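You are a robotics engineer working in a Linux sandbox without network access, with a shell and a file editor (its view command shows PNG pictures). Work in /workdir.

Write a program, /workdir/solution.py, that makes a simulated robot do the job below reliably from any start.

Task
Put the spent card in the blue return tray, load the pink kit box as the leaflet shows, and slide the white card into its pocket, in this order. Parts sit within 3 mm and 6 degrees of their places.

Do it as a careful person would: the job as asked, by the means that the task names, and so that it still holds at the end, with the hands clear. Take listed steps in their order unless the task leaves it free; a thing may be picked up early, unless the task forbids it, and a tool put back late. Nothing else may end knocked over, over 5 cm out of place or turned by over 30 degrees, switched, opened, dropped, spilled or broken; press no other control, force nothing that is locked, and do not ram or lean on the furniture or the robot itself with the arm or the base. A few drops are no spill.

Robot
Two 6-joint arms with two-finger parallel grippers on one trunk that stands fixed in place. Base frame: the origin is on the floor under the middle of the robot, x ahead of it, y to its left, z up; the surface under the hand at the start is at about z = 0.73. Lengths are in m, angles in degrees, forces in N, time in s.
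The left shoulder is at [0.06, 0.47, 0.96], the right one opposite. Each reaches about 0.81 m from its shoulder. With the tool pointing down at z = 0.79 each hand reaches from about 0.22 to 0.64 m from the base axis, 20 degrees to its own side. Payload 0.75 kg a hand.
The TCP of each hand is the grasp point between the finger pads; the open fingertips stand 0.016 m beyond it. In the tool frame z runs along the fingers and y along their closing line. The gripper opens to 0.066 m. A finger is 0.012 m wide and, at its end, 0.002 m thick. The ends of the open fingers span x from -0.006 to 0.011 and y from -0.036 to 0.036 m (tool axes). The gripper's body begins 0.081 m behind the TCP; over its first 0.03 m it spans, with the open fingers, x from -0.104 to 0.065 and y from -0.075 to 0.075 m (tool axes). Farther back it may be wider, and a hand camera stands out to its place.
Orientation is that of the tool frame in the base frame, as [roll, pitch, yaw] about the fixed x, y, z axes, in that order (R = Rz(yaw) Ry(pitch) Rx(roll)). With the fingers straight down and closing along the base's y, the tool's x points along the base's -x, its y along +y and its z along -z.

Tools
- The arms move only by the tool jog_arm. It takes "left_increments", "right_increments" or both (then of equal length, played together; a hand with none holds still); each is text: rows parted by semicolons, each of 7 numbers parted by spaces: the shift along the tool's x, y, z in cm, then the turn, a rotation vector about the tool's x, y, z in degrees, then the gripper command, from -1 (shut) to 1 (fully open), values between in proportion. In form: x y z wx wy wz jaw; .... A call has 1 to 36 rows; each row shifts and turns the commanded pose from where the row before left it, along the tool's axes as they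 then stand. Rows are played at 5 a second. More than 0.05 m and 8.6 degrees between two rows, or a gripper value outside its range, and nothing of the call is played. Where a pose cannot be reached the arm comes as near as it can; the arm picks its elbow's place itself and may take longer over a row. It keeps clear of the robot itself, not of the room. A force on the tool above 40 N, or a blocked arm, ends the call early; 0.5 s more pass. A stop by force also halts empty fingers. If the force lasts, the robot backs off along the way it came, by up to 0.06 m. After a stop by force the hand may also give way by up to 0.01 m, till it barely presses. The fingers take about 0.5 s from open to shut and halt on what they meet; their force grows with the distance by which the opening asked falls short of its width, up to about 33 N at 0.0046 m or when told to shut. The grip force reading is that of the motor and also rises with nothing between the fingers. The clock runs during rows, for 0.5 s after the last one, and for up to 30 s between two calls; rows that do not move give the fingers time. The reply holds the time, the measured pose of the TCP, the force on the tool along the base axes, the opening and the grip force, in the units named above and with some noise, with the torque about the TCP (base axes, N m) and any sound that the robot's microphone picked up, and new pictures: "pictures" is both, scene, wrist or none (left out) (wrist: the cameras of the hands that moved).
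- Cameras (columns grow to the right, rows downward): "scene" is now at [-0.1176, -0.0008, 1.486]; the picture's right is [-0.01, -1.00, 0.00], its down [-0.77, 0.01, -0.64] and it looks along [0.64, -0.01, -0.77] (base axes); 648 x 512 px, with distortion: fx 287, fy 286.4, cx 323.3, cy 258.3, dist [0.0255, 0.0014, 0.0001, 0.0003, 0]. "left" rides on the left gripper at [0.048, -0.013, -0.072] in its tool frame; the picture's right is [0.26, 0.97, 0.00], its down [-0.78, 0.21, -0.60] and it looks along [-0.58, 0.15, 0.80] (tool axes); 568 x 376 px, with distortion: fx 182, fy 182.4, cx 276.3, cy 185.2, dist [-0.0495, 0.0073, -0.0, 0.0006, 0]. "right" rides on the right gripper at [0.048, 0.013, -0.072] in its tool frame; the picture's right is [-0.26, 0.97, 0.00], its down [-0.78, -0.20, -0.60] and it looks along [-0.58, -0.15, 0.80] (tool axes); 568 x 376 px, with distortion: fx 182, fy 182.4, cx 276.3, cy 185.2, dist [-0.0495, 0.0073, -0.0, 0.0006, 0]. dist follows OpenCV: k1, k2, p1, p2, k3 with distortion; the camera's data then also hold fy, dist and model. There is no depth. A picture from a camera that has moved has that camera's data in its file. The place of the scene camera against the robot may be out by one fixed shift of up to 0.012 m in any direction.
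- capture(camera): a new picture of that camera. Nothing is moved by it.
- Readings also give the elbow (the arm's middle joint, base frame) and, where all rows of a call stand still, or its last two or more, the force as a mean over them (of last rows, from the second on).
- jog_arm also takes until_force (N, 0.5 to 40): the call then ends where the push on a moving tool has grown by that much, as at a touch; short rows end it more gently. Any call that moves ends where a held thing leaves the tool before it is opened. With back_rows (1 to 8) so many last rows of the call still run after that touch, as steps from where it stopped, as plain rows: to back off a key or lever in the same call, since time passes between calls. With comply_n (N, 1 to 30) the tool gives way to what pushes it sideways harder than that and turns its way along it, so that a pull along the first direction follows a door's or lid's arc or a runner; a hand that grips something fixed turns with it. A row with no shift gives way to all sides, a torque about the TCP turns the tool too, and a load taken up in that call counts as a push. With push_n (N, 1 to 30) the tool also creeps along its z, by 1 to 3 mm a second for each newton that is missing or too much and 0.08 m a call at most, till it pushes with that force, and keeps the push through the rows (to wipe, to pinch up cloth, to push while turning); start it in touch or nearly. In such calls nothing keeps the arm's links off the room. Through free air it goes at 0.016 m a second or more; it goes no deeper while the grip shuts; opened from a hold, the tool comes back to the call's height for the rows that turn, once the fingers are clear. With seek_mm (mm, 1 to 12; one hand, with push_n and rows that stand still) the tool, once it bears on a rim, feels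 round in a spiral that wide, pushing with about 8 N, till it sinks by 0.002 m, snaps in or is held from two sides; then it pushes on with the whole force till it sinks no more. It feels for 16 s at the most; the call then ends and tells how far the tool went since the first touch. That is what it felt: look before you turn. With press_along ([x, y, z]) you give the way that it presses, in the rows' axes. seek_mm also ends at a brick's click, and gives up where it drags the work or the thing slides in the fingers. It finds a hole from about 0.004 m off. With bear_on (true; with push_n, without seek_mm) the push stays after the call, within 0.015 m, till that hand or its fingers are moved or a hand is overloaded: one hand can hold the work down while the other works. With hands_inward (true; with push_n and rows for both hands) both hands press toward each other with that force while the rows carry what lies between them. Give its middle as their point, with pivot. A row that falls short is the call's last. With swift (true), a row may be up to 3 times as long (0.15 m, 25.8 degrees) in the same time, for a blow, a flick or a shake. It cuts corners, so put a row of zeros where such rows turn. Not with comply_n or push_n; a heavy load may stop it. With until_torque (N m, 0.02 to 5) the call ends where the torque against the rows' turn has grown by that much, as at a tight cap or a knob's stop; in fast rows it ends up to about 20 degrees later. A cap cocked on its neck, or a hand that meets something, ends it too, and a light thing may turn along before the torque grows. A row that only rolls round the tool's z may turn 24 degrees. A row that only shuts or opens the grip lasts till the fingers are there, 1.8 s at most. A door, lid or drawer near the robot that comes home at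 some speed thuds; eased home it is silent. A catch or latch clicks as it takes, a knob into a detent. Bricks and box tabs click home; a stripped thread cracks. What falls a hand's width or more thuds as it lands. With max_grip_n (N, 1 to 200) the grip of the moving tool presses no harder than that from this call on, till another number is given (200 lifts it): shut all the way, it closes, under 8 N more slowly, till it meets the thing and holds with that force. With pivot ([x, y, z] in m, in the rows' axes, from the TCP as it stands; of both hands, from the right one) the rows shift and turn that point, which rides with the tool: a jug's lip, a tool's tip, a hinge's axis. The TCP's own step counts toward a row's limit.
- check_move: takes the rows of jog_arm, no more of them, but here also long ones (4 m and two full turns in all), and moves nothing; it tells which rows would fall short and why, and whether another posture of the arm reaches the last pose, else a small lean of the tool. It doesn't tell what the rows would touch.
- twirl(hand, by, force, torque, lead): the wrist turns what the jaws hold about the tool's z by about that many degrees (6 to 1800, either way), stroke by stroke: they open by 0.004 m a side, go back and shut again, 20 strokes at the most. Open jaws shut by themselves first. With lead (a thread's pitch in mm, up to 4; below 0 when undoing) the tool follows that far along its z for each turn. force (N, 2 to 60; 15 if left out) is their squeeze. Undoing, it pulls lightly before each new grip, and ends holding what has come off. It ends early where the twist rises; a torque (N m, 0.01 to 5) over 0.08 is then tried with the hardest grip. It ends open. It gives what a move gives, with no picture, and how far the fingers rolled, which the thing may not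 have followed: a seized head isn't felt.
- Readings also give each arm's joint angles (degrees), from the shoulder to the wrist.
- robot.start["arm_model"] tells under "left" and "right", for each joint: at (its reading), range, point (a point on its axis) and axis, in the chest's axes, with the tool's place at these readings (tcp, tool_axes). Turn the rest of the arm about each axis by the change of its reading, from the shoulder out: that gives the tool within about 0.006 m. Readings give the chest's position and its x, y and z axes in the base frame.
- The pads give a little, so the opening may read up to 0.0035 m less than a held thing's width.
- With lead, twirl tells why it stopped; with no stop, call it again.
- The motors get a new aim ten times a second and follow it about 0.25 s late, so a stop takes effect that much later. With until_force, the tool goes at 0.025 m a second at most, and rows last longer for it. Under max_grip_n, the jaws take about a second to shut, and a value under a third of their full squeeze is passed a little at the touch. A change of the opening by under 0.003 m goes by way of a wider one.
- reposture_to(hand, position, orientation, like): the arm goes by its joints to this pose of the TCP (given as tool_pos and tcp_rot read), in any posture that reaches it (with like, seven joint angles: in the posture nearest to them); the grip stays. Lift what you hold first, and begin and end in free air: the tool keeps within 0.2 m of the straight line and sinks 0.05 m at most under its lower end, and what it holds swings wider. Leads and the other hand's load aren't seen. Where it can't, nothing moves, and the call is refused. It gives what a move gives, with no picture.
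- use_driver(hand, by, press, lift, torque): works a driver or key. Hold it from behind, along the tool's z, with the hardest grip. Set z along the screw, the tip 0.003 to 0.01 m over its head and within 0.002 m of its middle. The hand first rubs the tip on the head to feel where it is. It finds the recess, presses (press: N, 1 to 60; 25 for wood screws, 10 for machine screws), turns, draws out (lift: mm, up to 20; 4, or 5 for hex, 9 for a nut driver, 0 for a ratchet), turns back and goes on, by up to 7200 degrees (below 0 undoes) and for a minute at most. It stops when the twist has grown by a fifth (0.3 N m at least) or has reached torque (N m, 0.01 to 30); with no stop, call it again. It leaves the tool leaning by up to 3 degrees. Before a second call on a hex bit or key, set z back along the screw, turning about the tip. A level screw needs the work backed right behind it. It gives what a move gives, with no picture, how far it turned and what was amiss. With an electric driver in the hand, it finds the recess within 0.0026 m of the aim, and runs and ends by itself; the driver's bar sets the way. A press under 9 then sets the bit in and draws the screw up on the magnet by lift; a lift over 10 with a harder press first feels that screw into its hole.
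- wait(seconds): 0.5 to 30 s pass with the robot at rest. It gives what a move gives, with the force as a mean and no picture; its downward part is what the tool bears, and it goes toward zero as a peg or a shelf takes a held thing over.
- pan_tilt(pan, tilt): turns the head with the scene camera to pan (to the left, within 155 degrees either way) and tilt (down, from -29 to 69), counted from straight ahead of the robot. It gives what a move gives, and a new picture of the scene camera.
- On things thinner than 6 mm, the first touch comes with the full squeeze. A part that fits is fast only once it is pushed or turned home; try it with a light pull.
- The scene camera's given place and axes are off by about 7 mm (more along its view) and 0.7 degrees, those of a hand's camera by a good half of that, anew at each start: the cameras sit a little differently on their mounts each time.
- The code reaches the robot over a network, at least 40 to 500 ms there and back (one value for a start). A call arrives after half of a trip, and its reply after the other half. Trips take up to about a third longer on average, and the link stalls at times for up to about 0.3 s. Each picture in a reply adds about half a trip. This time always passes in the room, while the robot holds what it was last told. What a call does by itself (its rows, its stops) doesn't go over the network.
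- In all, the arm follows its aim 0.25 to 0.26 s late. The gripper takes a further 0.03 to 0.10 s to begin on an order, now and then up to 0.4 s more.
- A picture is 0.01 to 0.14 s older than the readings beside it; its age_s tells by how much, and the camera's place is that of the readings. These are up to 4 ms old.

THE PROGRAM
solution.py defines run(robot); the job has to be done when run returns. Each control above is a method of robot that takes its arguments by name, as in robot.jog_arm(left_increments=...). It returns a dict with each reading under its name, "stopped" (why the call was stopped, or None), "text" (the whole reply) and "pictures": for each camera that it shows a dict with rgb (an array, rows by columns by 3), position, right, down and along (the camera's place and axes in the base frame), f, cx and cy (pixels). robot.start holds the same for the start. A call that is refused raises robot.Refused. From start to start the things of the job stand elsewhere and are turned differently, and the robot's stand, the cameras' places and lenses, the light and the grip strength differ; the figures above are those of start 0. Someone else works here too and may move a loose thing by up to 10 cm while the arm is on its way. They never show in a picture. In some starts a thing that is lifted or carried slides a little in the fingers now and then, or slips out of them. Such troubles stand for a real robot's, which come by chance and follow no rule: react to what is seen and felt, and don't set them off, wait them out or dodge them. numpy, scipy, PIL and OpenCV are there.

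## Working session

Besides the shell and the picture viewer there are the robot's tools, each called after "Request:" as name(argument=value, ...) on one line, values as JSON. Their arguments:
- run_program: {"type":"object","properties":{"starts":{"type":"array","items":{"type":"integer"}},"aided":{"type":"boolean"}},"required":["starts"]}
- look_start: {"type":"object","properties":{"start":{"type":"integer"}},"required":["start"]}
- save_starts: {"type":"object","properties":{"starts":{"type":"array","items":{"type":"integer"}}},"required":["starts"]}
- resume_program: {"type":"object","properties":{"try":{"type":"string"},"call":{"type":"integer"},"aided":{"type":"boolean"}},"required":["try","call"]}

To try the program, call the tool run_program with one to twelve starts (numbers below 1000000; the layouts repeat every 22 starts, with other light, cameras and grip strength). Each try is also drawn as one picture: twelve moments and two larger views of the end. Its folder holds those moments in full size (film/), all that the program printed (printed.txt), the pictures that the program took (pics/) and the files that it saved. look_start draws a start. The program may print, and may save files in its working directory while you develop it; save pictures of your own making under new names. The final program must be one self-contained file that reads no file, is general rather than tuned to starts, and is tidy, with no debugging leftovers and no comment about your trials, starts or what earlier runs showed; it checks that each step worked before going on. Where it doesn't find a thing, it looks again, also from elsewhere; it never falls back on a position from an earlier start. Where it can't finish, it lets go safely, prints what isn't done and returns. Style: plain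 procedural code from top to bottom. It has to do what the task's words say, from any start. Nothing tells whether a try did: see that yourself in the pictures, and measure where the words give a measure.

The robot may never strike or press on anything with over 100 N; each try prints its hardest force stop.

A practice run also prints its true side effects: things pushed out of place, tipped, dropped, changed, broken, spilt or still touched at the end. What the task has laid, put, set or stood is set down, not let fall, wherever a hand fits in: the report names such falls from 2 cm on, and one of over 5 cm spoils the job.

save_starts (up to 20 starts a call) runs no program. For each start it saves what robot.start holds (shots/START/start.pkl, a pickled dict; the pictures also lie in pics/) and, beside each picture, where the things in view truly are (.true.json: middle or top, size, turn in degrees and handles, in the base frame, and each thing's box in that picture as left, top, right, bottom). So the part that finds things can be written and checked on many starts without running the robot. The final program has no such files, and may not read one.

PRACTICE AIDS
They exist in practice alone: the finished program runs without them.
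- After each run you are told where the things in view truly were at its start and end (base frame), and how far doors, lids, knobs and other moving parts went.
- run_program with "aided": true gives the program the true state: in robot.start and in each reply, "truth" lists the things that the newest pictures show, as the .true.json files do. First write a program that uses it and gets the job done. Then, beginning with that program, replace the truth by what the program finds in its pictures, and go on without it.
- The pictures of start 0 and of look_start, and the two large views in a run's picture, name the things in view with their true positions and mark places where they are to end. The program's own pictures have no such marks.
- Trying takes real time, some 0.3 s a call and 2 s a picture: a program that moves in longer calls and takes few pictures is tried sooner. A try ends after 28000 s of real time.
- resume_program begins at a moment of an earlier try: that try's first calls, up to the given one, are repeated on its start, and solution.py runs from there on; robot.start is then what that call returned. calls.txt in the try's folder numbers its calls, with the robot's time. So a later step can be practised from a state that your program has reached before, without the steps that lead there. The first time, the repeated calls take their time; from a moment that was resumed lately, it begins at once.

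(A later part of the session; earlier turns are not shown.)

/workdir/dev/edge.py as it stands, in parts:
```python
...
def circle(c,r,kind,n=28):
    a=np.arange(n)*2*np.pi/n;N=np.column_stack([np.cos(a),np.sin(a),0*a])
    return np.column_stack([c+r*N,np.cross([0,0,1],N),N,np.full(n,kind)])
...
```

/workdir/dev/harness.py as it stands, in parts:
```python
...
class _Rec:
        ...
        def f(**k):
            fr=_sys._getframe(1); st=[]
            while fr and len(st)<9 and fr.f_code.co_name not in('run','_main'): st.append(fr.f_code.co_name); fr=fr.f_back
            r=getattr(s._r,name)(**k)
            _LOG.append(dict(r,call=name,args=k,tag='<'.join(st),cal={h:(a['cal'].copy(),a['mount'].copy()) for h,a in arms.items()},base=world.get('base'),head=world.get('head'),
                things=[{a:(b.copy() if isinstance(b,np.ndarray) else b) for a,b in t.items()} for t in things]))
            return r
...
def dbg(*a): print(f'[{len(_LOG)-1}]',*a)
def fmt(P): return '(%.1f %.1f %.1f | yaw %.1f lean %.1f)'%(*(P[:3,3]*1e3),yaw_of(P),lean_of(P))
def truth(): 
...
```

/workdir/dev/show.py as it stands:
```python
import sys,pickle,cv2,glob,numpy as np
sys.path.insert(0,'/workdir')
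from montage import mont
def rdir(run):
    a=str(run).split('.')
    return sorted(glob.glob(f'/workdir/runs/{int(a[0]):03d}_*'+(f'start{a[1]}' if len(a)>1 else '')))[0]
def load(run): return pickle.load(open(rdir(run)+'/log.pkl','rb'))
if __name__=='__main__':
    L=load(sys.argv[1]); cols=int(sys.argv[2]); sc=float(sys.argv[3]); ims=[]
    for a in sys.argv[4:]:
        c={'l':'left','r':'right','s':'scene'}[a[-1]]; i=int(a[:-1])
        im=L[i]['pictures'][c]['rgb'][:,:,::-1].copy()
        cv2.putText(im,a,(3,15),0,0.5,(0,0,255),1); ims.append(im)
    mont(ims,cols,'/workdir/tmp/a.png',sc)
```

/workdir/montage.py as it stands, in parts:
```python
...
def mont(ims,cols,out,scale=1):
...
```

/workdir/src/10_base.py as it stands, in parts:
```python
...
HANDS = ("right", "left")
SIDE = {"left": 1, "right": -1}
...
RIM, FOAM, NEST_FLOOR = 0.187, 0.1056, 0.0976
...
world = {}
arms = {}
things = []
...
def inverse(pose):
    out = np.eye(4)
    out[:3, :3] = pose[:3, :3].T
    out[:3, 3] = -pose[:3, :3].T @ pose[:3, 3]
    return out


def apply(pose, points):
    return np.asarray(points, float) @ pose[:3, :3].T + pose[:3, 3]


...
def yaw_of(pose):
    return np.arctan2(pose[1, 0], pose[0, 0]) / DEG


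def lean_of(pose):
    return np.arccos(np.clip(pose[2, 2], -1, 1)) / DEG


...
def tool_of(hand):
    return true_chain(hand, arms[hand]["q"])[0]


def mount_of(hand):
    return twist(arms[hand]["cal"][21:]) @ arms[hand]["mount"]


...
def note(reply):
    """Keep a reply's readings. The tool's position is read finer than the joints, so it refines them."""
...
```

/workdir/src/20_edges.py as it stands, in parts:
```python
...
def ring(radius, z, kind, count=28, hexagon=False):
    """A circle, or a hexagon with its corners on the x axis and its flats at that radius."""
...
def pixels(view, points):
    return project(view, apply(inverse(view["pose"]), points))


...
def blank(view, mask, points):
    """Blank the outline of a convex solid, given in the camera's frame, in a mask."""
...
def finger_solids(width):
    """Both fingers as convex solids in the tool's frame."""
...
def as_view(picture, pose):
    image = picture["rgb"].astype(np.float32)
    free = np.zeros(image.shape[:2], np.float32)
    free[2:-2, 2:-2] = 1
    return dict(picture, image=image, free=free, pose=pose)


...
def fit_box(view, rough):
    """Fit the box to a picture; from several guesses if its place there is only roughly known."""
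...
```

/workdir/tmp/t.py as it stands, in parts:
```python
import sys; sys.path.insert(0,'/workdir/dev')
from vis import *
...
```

View /workdir/tmp/a.png

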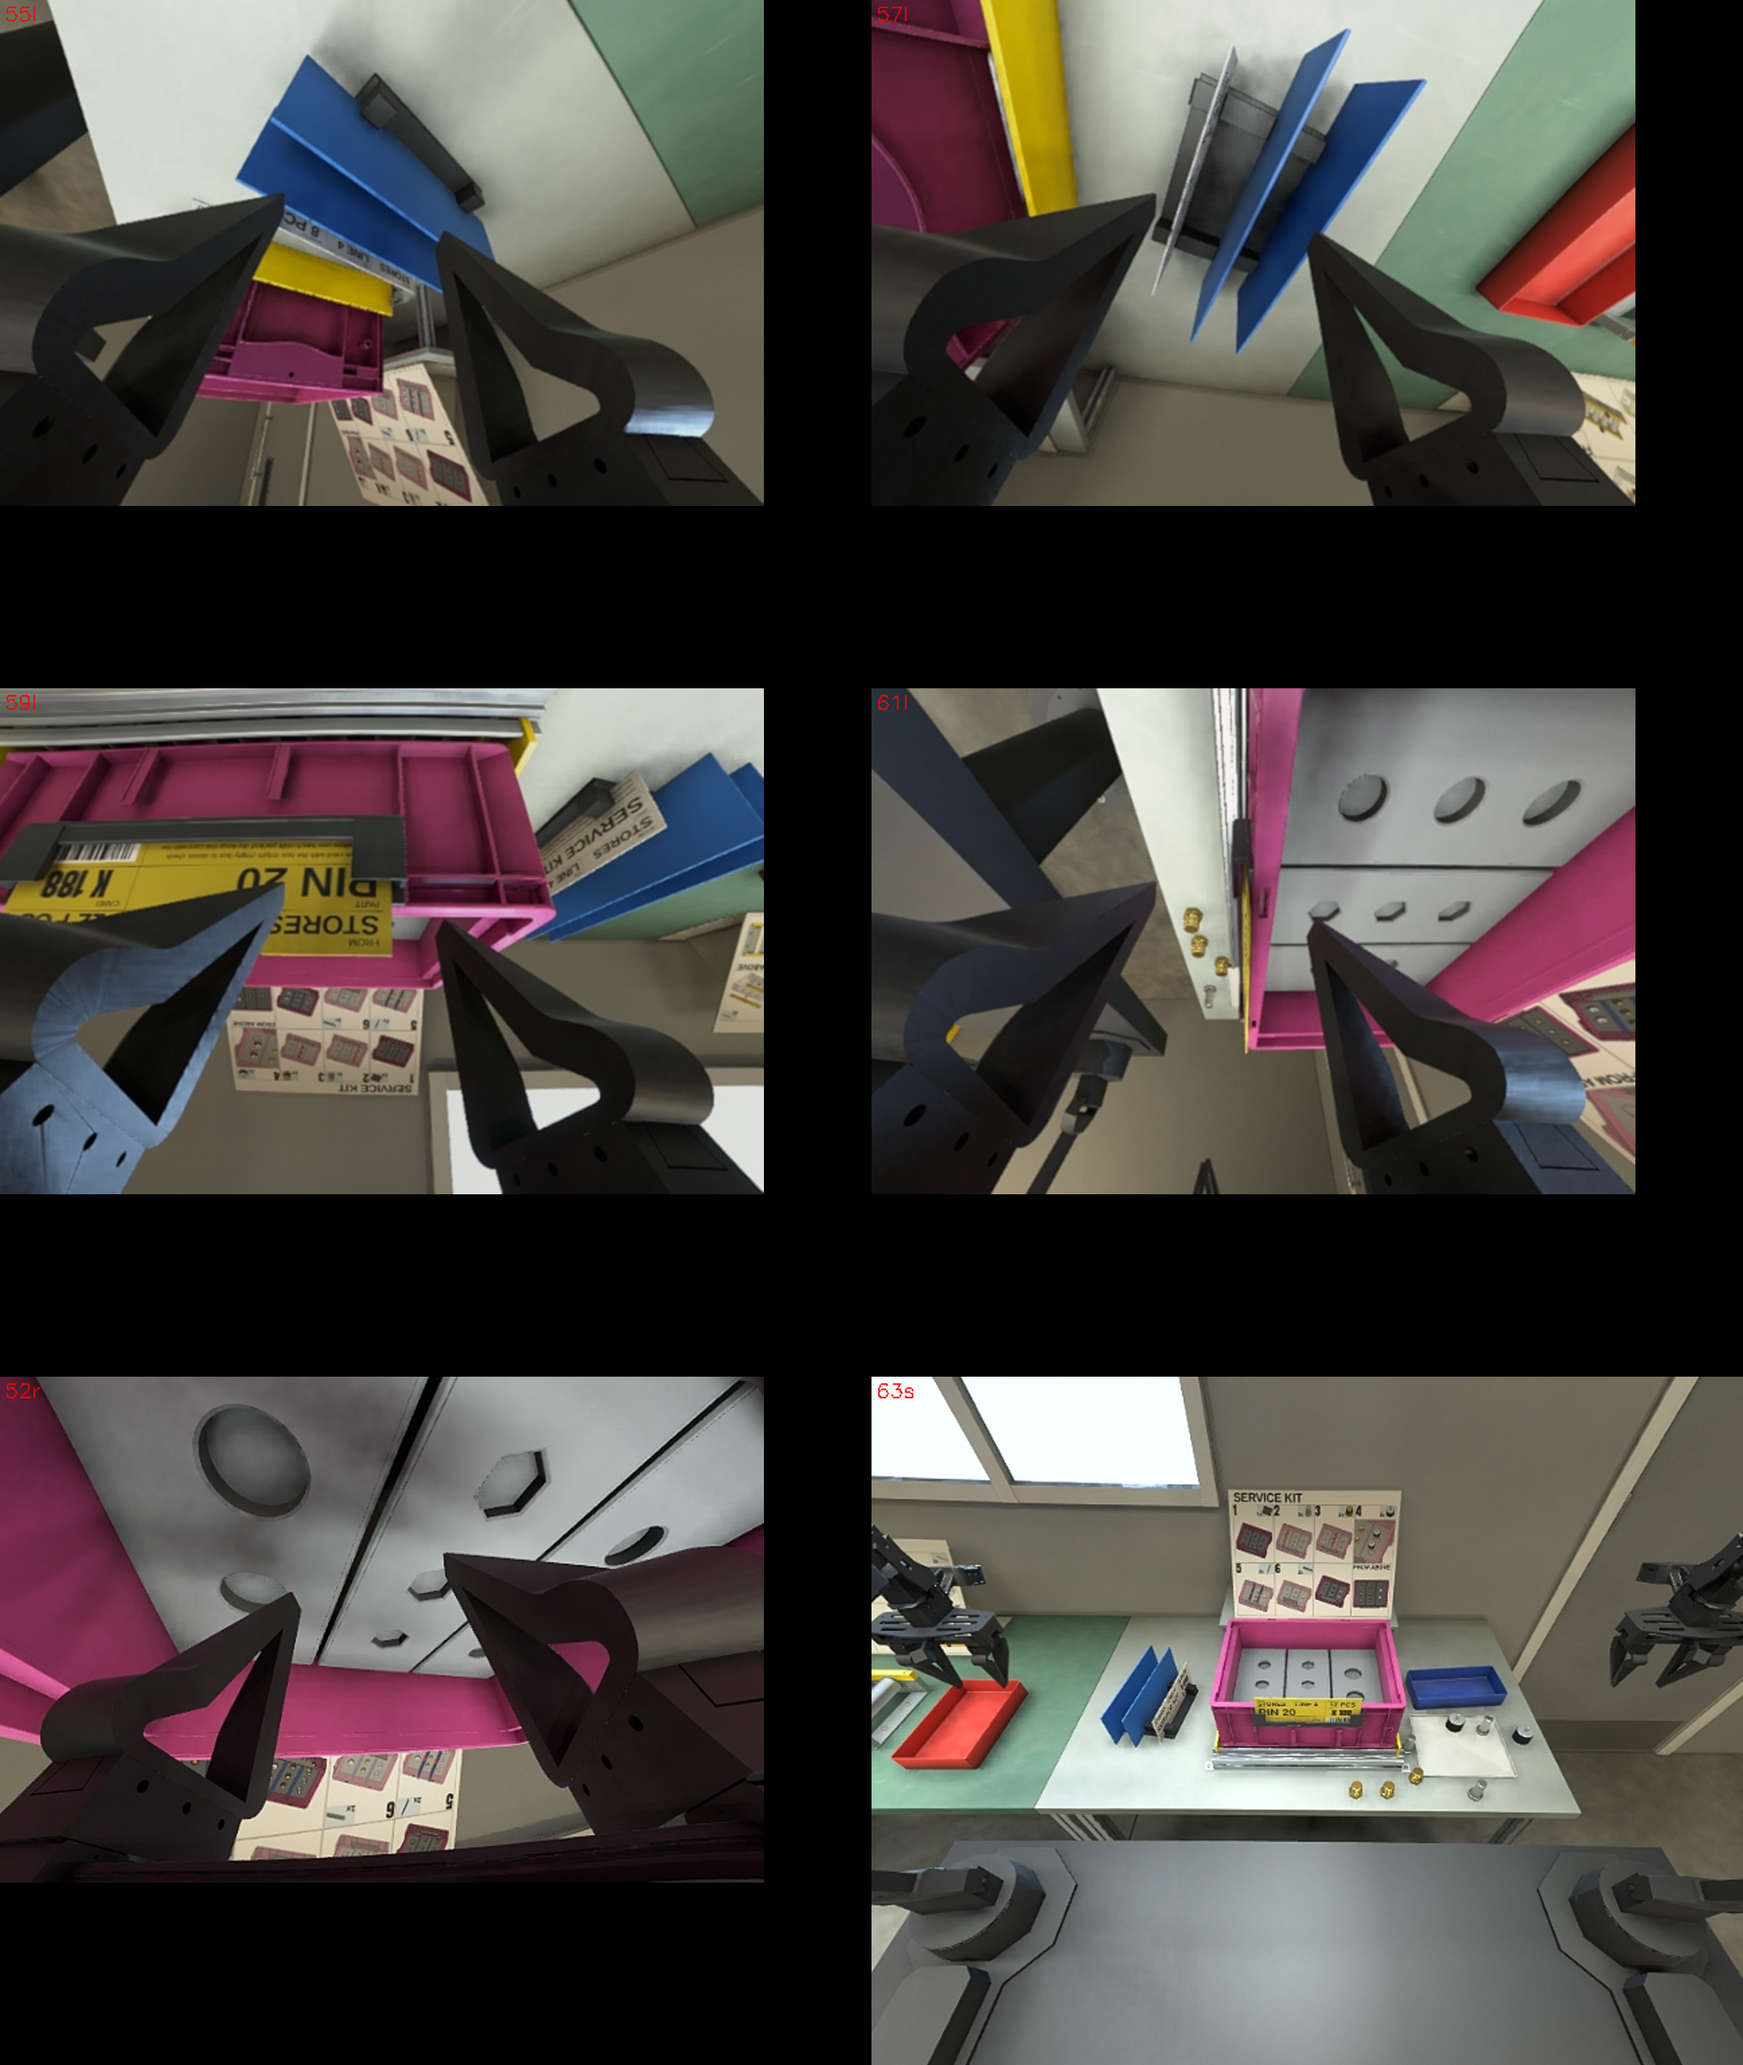

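```bash
cd /workdir && cat > dev/off.py <<'E'
"""offline helpers: load a run's log into the solution's state"""
import sys,glob,pickle,types,numpy as np,cv2
sys.path.insert(0,'/workdir'); sys.path.insert(0,'/workdir/dev')
from show import load,rdir
from montage import mont
S=types.ModuleType('S')
exec(compile(''.join(open(f).read() for f in sorted(glob.glob('/workdir/src/*.py'))).replace('#DBG ',''),'SRC','exec'),S.__dict__)
S.dbg=print
S.fmt=lambda P:'(%.1f %.1f %.1f | yaw %.1f lean %.1f)'%(*(P[:3,3]*1e3),S.yaw_of(P),S.lean_of(P))
globals().update({k:v for k,v in S.__dict__.items() if not k.startswith('__')})
np.set_printoptions(suppress=True,linewidth=200,precision=2)
def state(L,i,calfrom=None):
    r=L[i]; c=L[calfrom if calfrom is not None else min(i+1,len(L)-1)]
    S.world.update(base=c['base'],head=c['head'])
    for h in HANDS:
        S.arms[h]=dict(shoulder=np.array([0.06,0.47*SIDE[h],0.96]),cal=c['cal'][h][0].copy(),mount=c['cal'][h][1],held=None,sights=[],settled=True,jaw=1.)
    for k in range(i+1):
        if 'left_tool_pos' in L[k] or 'right_tool_pos' in L[k]: note(L[k])
    S.things[:]=[dict(t) for t in r.get('things',[])]
    for t in S.things:
        if t['at']=='hand': S.arms[t['hand']]['held']=t
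def getview(L,i,cam,calfrom=None):
    state(L,i,calfrom); p=L[i]['pictures'][cam]
    if cam=='scene': return as_view(p,S.world['head'])
    v=as_view(p,tool_of(cam)@mount_of(cam))
    for s in finger_solids(S.arms[cam]['width']): blank(v,v['free'],apply(inverse(mount_of(cam)),s))
    return dict(v,hand=cam,q=S.arms[cam]['q'])
def rectify(v,origin,ex,ey,xr,yr,ppm=5000,grid=.01,gamma=1):
    xs=np.arange(*xr,1/ppm); ys=np.arange(*yr,1/ppm)[::-1]
    P=np.array(origin)+xs[None,:,None]*np.array(ex)+ys[:,None,None]*np.array(ey)
    uv=pixels(v,P).astype(np.float32)
    im=cv2.remap(v['rgb'],uv[...,0],uv[...,1],cv2.INTER_CUBIC)[:,:,::-1]
    im=(255*(im/255.)**gamma).astype(np.uint8).copy()
    for x in np.arange(np.ceil(xr[0]/grid)*grid,xr[1],grid):
        u=int((x-xr[0])*ppm); cv2.putText(im,'%d'%round(x*1e3),(u-8,12),0,.4,(0,255,0),1)
        for y in np.arange(np.ceil(yr[0]/grid)*grid,yr[1],grid):
            w=int((yr[1]-y)*ppm); cv2.circle(im,(u,w),1,(0,255,0),-1); cv2.putText(im,'%d'%round(y*1e3),(0,w+4),0,.4,(0,255,0),1)
    return im
def crop(v,centre,half=50,sc=6,pts=(),gamma=1):
    c=np.round(centre).astype(int); M=np.array([[sc,0,-(c[0]-half)*sc],[0,sc,-(c[1]-half)*sc]],float)
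    im=cv2.warpAffine(v['rgb'][:,:,::-1],M,(2*half*sc,2*half*sc),flags=cv2.INTER_CUBIC)
    im=(255*(im/255.)**gamma).astype(np.uint8).copy()
    for k,P in enumerate(pts):
        for u in np.array(P).reshape(-1,2): cv2.circle(im,tuple(np.clip(M@[*u,1],-9999,9999).round().astype(int)),1,((0,0,255),(0,255,0),(255,100,0),(0,255,255))[k%4],-1)
    return im
def save(ims,cols,sc=1,name='a'): mont(ims,cols,f'/workdir/tmp/{name}.png',sc)
def truths(L,i=0):
    T0={}
    for t in L[i]['truth']: T0.setdefault(t['name'],[]).append(t)
    return T0
E
cat montage.py; python3 - <<'E'
import sys; sys.path.insert(0,'/workdir/dev')
from off import *
L=load(7)
ims=[]
v=getview(L,52,'right'); f=fit_box(v,False); print(f['good'],f['share'],fmt(f['pose'])); v['pose']=inverse(f['pose'])@v['pose']; print(v['pose'][:3,3])
for c,r,hx in (((-.04,-.11),.0209,0),((-.07,0),.0149,1),((-.07,.11),.0158,0)):
    pts=[pixels(v,ring(r,z,0,60,hx)[:,:3]+[*c,0]) for z in (FOAM,FOAM-.008)]
    ims.append(crop(v,pixels(v,[*c,FOAM]),55,6,pts,.7))
ims.append(rectify(v,(0,0,FOAM),(1,0,0),(0,1,0),(-.1,-.01),(-.1,-.01),7300))
ims.append(rectify(v,(0,0,FOAM),(1,0,0),(0,1,0),(-.1,-.04),(-.03,.03),11000,.005))
ims.append(rectify(v,(0,0,FOAM),(1,0,0),(0,1,0),(-.07,-.01),(-.14,-.08),11000,.005))
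save(ims,3)
E
```

```text
import cv2,sys,numpy as np
def mont(ims,cols,out,scale=1):
    ims=[cv2.resize(i,None,fx=scale,fy=scale,interpolation=cv2.INTER_CUBIC if scale>1 else cv2.INTER_AREA) for i in ims]
    h=max(i.shape[0] for i in ims);w=max(i.shape[1] for i in ims)
    rows=(len(ims)+cols-1)//cols
    M=np.zeros((rows*h,cols*w,3),np.uint8)
    for k,i in enumerate(ims):
        M[k//cols*h:k//cols*h+i.shape[0],k%cols*w:k%cols*w+i.shape[1]]=i
    cv2.imwrite(out,M)
307 0.9002932551319648 (0.2 -0.1 -0.0 | yaw -0.1 lean 0.1)
[-0.09 -0.09  0.22]
```

View /workdir/tmp/a.png

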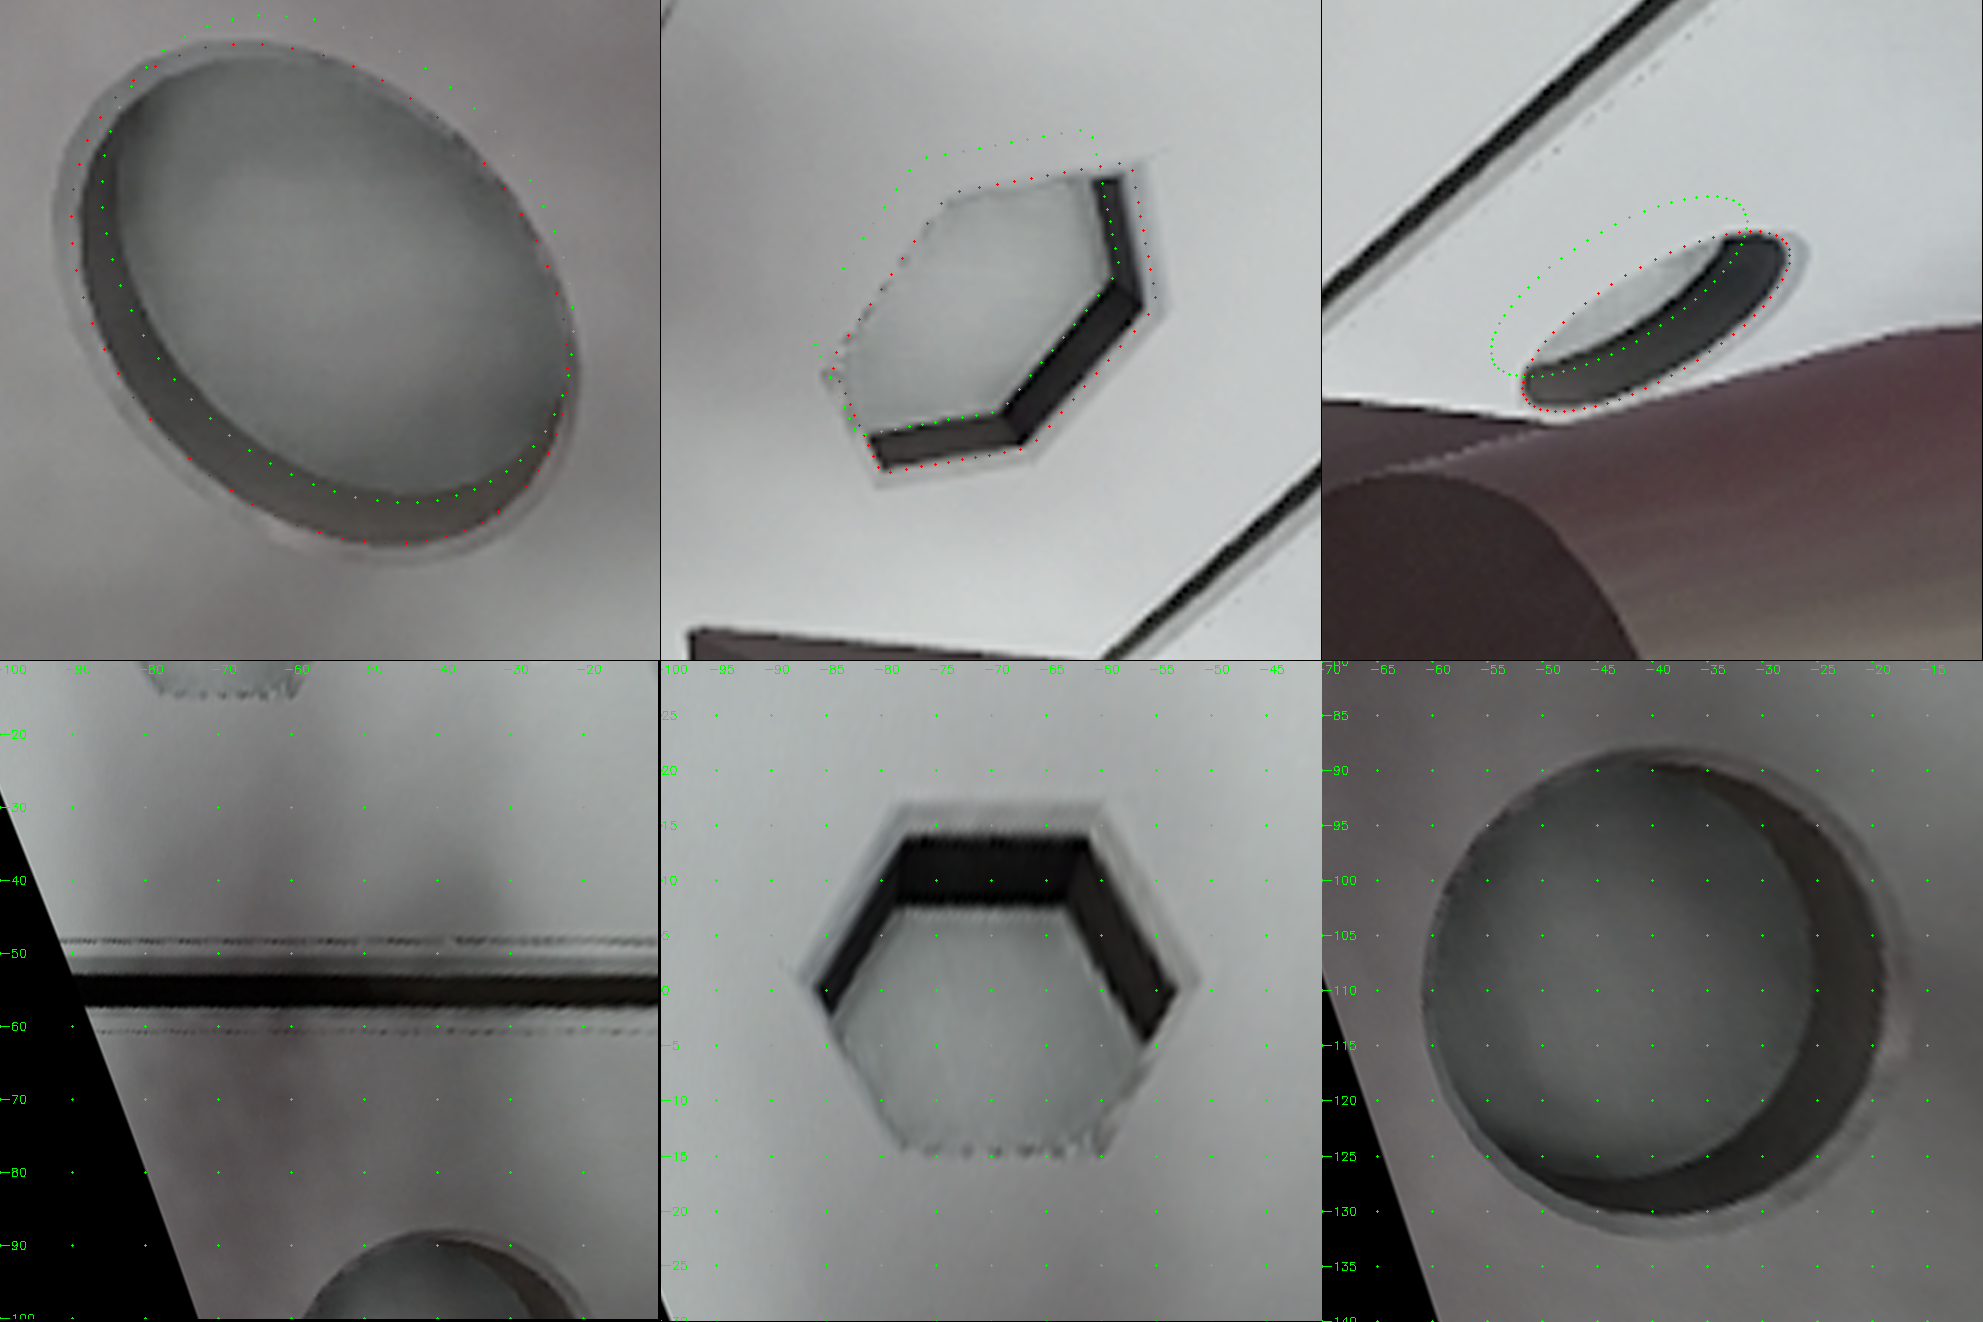

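```bash
cd /workdir && python3 - <<'E'
import sys; sys.path.insert(0,'/workdir/dev')
from off import *
L=load(7)
ims=[]
def gv(i,h):
    v=getview(L,i,h,63); f=fit_box(v,False); print(f['good'],f['share'],fmt(f['pose']))
    if f['share']>.6: v['pose']=inverse(f['pose'])@v['pose']
    print(v['pose'][:3,3]*1e3); return v
v=gv(59,'left')
ims.append(rectify(v,(-.158,0,0),(0,1,0),(0,0,1),(.02,.15),(.11,.225),6000,gamma=.6))
ims.append(rectify(v,(-.151,0,0),(0,1,0),(0,0,1),(.02,.15),(.11,.225),6000,gamma=.6))
v=gv(61,'left')
ims.append(rectify(v,(0,0,.172),(1,0,0),(0,1,0),(-.18,-.13),(.07,.125),12000,.005,gamma=.45))
v=gv(44,'right')
ims.append(rectify(v,(0,0,.172),(1,0,0),(0,1,0),(-.18,-.13),(-.125,-.07),12000,.005,gamma=.45))
save(ims,2)
E
```

```text
100 0.42016806722689076 (1.3 1.6 0.1 | yaw -1.0 lean 0.2)
[-260.59   96.12  245.52]
354 0.8827930174563591 (0.5 -0.3 -0.4 | yaw -0.0 lean 0.2)
[-153.66  178.03  283.88]
350 0.8860759493670886 (-0.5 -0.1 -0.6 | yaw 0.1 lean 0.1)
[-168.68 -201.5   271.3 ]
```

View /workdir/tmp/a.png

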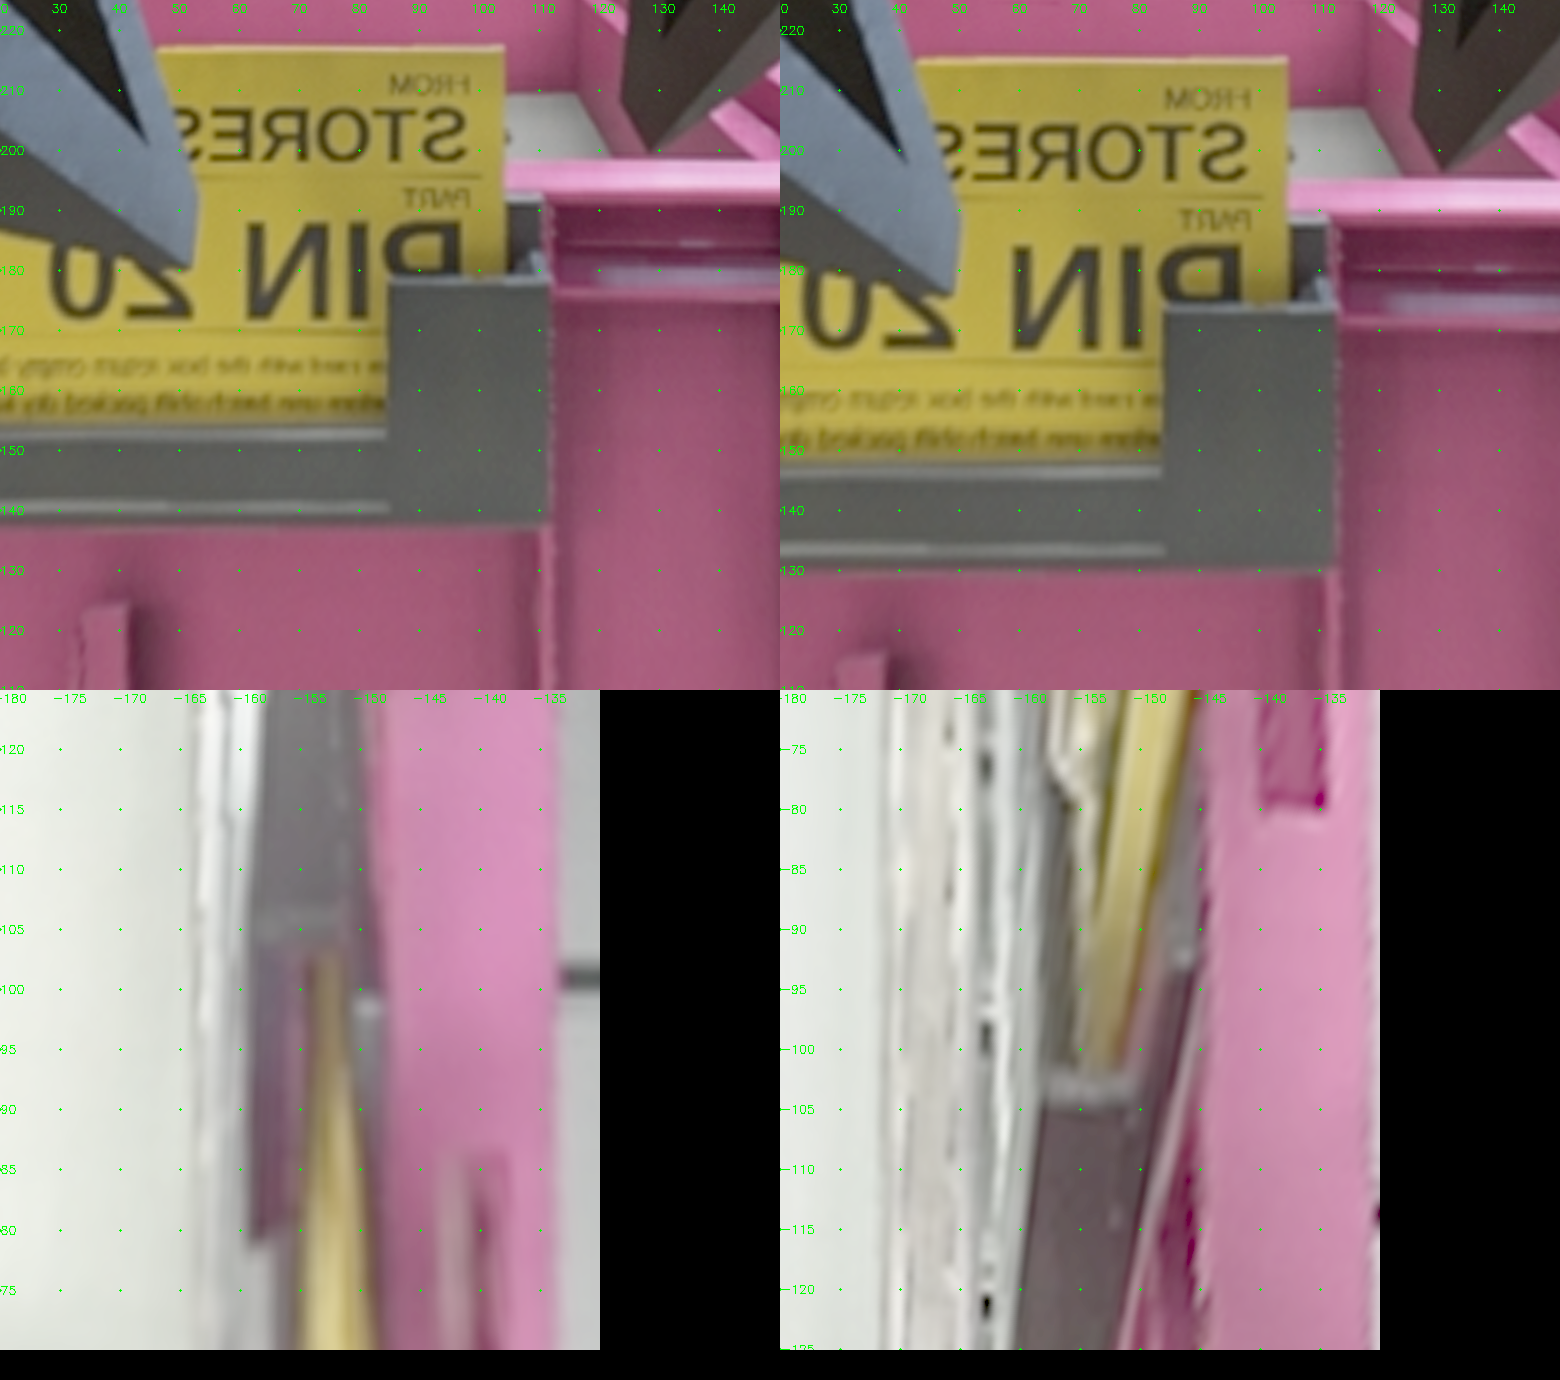

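```bash
cd /workdir && python3 - <<'E'
import sys; sys.path.insert(0,'/workdir/dev')
from off import *
L=load(7)
ims=[]
def side(i,k,n=0):
    v=getview(L,i,'right',63)
    ts=[t for t in S.things if t['kind']==k]; e=v['pose'][:3,3]
    t=sorted(ts,key=lambda t:np.linalg.norm(t['pose'][:3,3]-e))[n]; p=t['pose'][:3,3]
    print(k,p*1e3,e*1e3)
    prof={'pin':[(.015,0),(.015,.006),(.01,.006),(.01,.05)],'bump stop':[(.02,0),(.02,.03),(.004,.03),(.004,.046)],'stopper':[(.0135,0),(.0135,.012),(.012,.012),(.012,.034)]}[k]
    pts=[pixels(v,apply(t['pose'],ring(r,z,0,36,k=='stopper' and r>.013)[:,:3])) for r,z in prof]
    c=pixels(v,p+[0,0,.022])
    ims.append(crop(v,c,48,6,(),.8)); ims.append(crop(v,c,48,6,pts,.8))
side(42,'pin');side(42,'bump stop',1);side(36,'bump stop',1);side(44,'stopper',0);side(36,'pin');side(46,'pin')
save(ims,4,.85)
E
```

```text
pin [ -57. -431.    4.] [-124.1  -503.34  164.46]
bump stop [ -42. -365.    4.] [-124.1  -503.34  164.46]
bump stop [ -76. -520.    0.] [-106.69 -423.59  172.18]
stopper [-197. -243.    0.] [-168.63 -202.29  270.57]
pin [ -57. -431.    4.] [-106.69 -423.59  172.18]
pin [-113. -239.    0.] [-152.26 -301.67  199.73]
```

View /workdir/tmp/a.png

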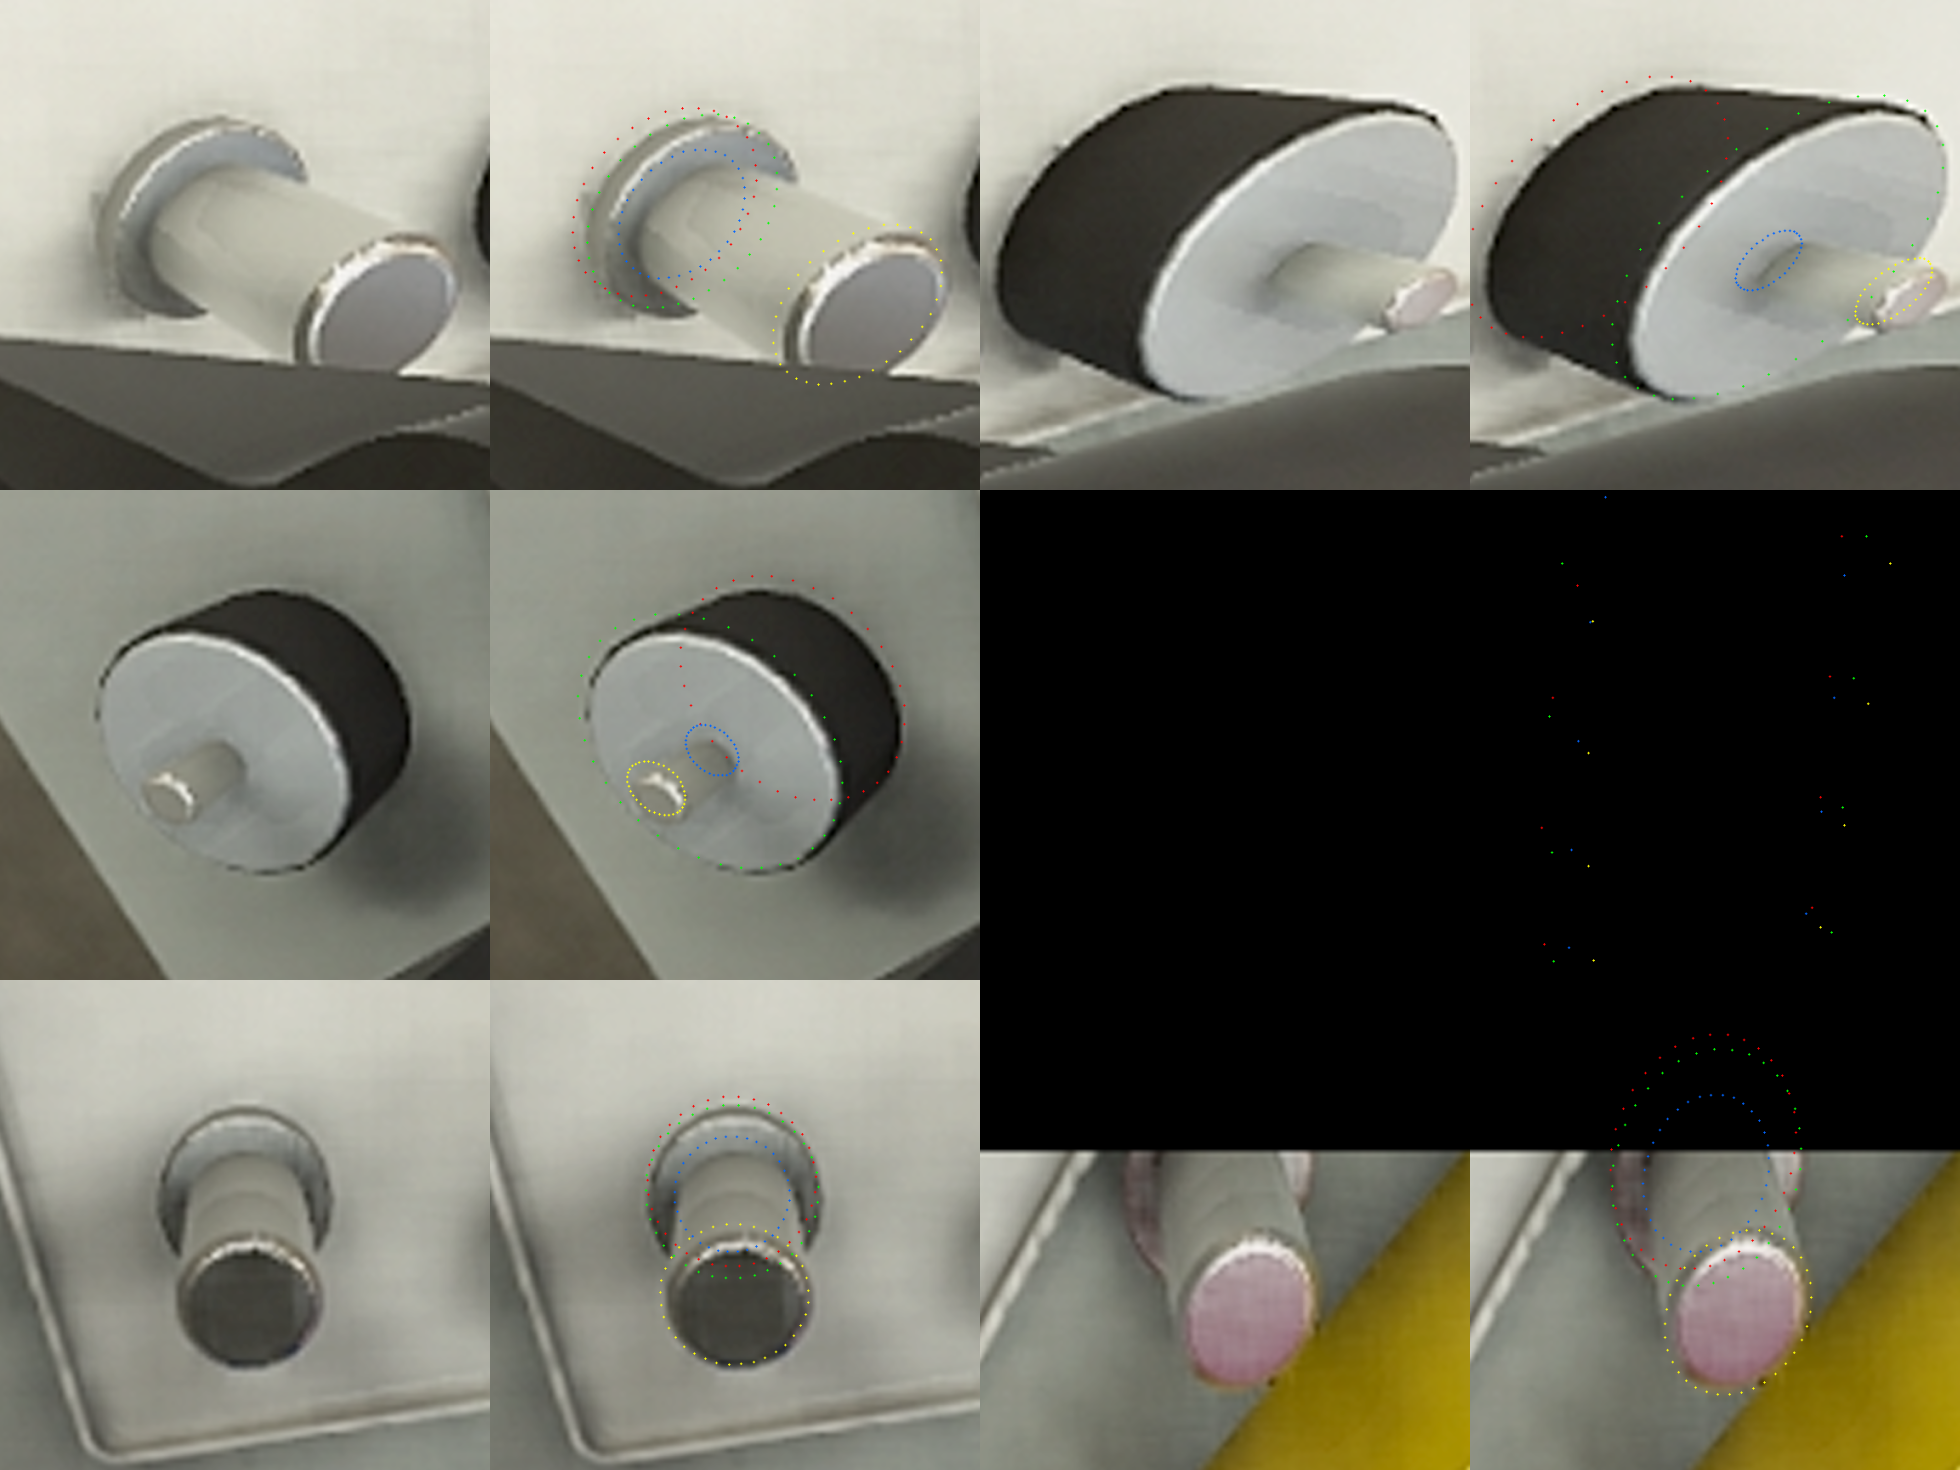

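```bash
cd /workdir && python3 - <<'E'
import sys; sys.path.insert(0,'/workdir/dev')
from off import *
L=load(7)
for j in L[0]['arm_model']['right']['joints'] if 'joints' in L[0]['arm_model']['right'] else []: print(j)
print({k:type(v) for k,v in L[0]['arm_model']['right'].items()} if isinstance(L[0]['arm_model']['right'],dict) else L[0]['arm_model']['right'])
ims=[]
c=[]
for i,r in enumerate(L):
    for h in r.get('pictures',{}):
        if h=='scene' or i<7: continue
        v=getview(L,i,h,63); state(L,62)
        for t in S.things:
            if t['kind']=='stopper':
                p=t['pose'][:3,3]+[0,0,.017]; u=pixels(v,p)
                if 15<u[0]<550 and 15<u[1]<360 and v['free'][int(u[1]),int(u[0])]>0 and apply(inverse(v['pose']),p)[2]>0: c.append((apply(inverse(v['pose']),p)[2],i,h,v,t,u))
c.sort(key=lambda a:a[0])
for d,i,h,v,t,u in c[:6]:
    pts=[pixels(v,apply(t['pose'],ring(r,z,0,36,r>.013)[:,:3])) for r,z in [(.0135,0),(.0135,.012),(.012,.012),(.012,.034)]]
    print(i,h,d); ims+=[crop(v,u,30,8,(),.8),crop(v,u,30,8,pts,.8)]
save(ims,4,.8)
E
```

```text
{'at': <class 'list'>, 'range': <class 'list'>, 'point': <class 'list'>, 'axis': <class 'list'>, 'slides': <class 'list'>, 'tcp': <class 'list'>, 'tool_axes': <class 'list'>}
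44 right 0.20141894614033315
17 right 0.2582254576999928
7 right 0.263885010538889
9 right 0.2775595145041118
24 left 0.29611672044828174
9 right 0.30916727127083204
```

View /workdir/tmp/a.png

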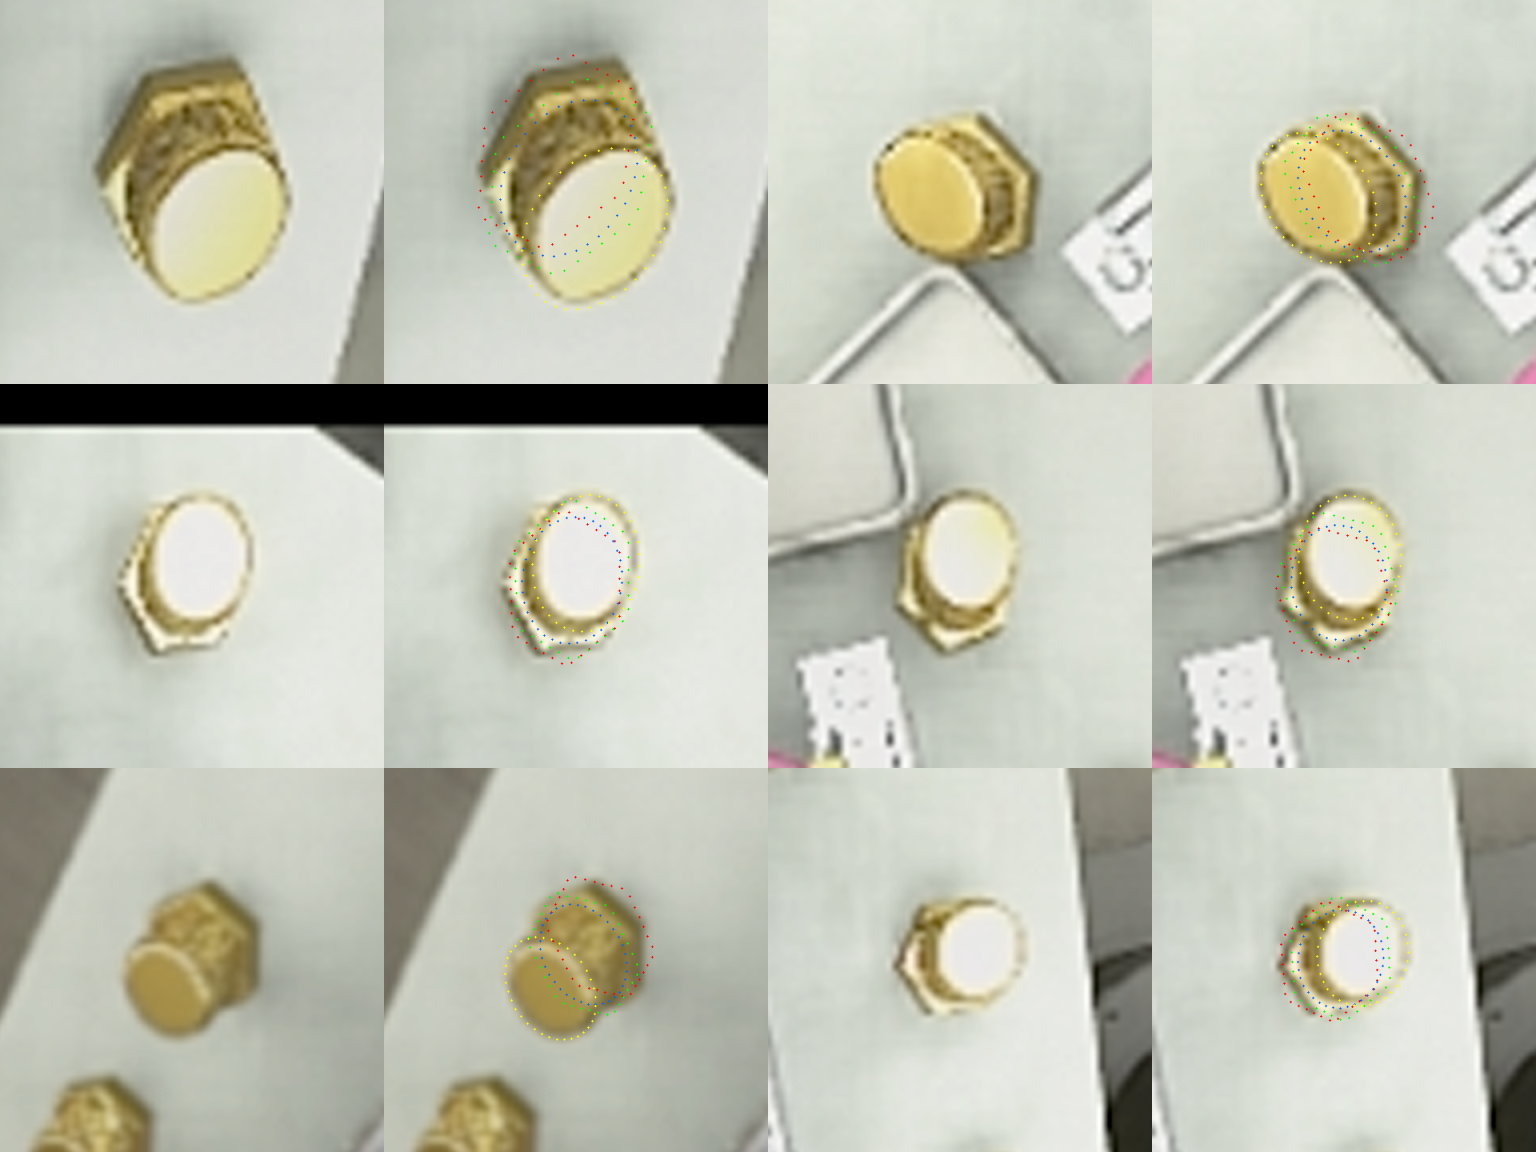

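```bash
cd /workdir && python3 - <<'E'
import sys; sys.path.insert(0,'/workdir/dev')
from off import *
L=load(7)
print(L[0]['arm_model']['right']['range'])
import json
for s in range(22):
    T=json.load(open(glob.glob(f'shots/{s}/pics/*scene*.true.json')[0]))
    T=T if isinstance(T,list) else T[list(T)[0]]
    names=[t['name'] for t in T]
    print(s,len(T),{n:names.count(n) for n in set(names) if n in('flanged pin','hex stopper','bump stop','divider','order card')}, [n for n in set(names) if n not in('flanged pin','hex stopper','bump stop','divider','order card','spent card','kit box','picking tray','return tray','blue return tray')])
print([t for t in T if 'stand' in t['name']])
E
ls shots/3 shots/3/pics
```

```text
[[-175.0, 175.0], [-104.0, 70.0], [0.0, 0.0], [2.0, 178.0], [-175.0, 175.0], [-105.0, 126.0], [-175.0, 175.0]]
shots/3:
pics
start.pkl

shots/3/pics:
000_left.json
000_left.png
000_left.true.json
000_right.json
000_right.png
000_right.true.json
000_scene.json
000_scene.png
000_scene.true.jsonTraceback (most recent call last):
  File "<stdin>", line 9, in <module>
TypeError: 'float' object is not iterable
```

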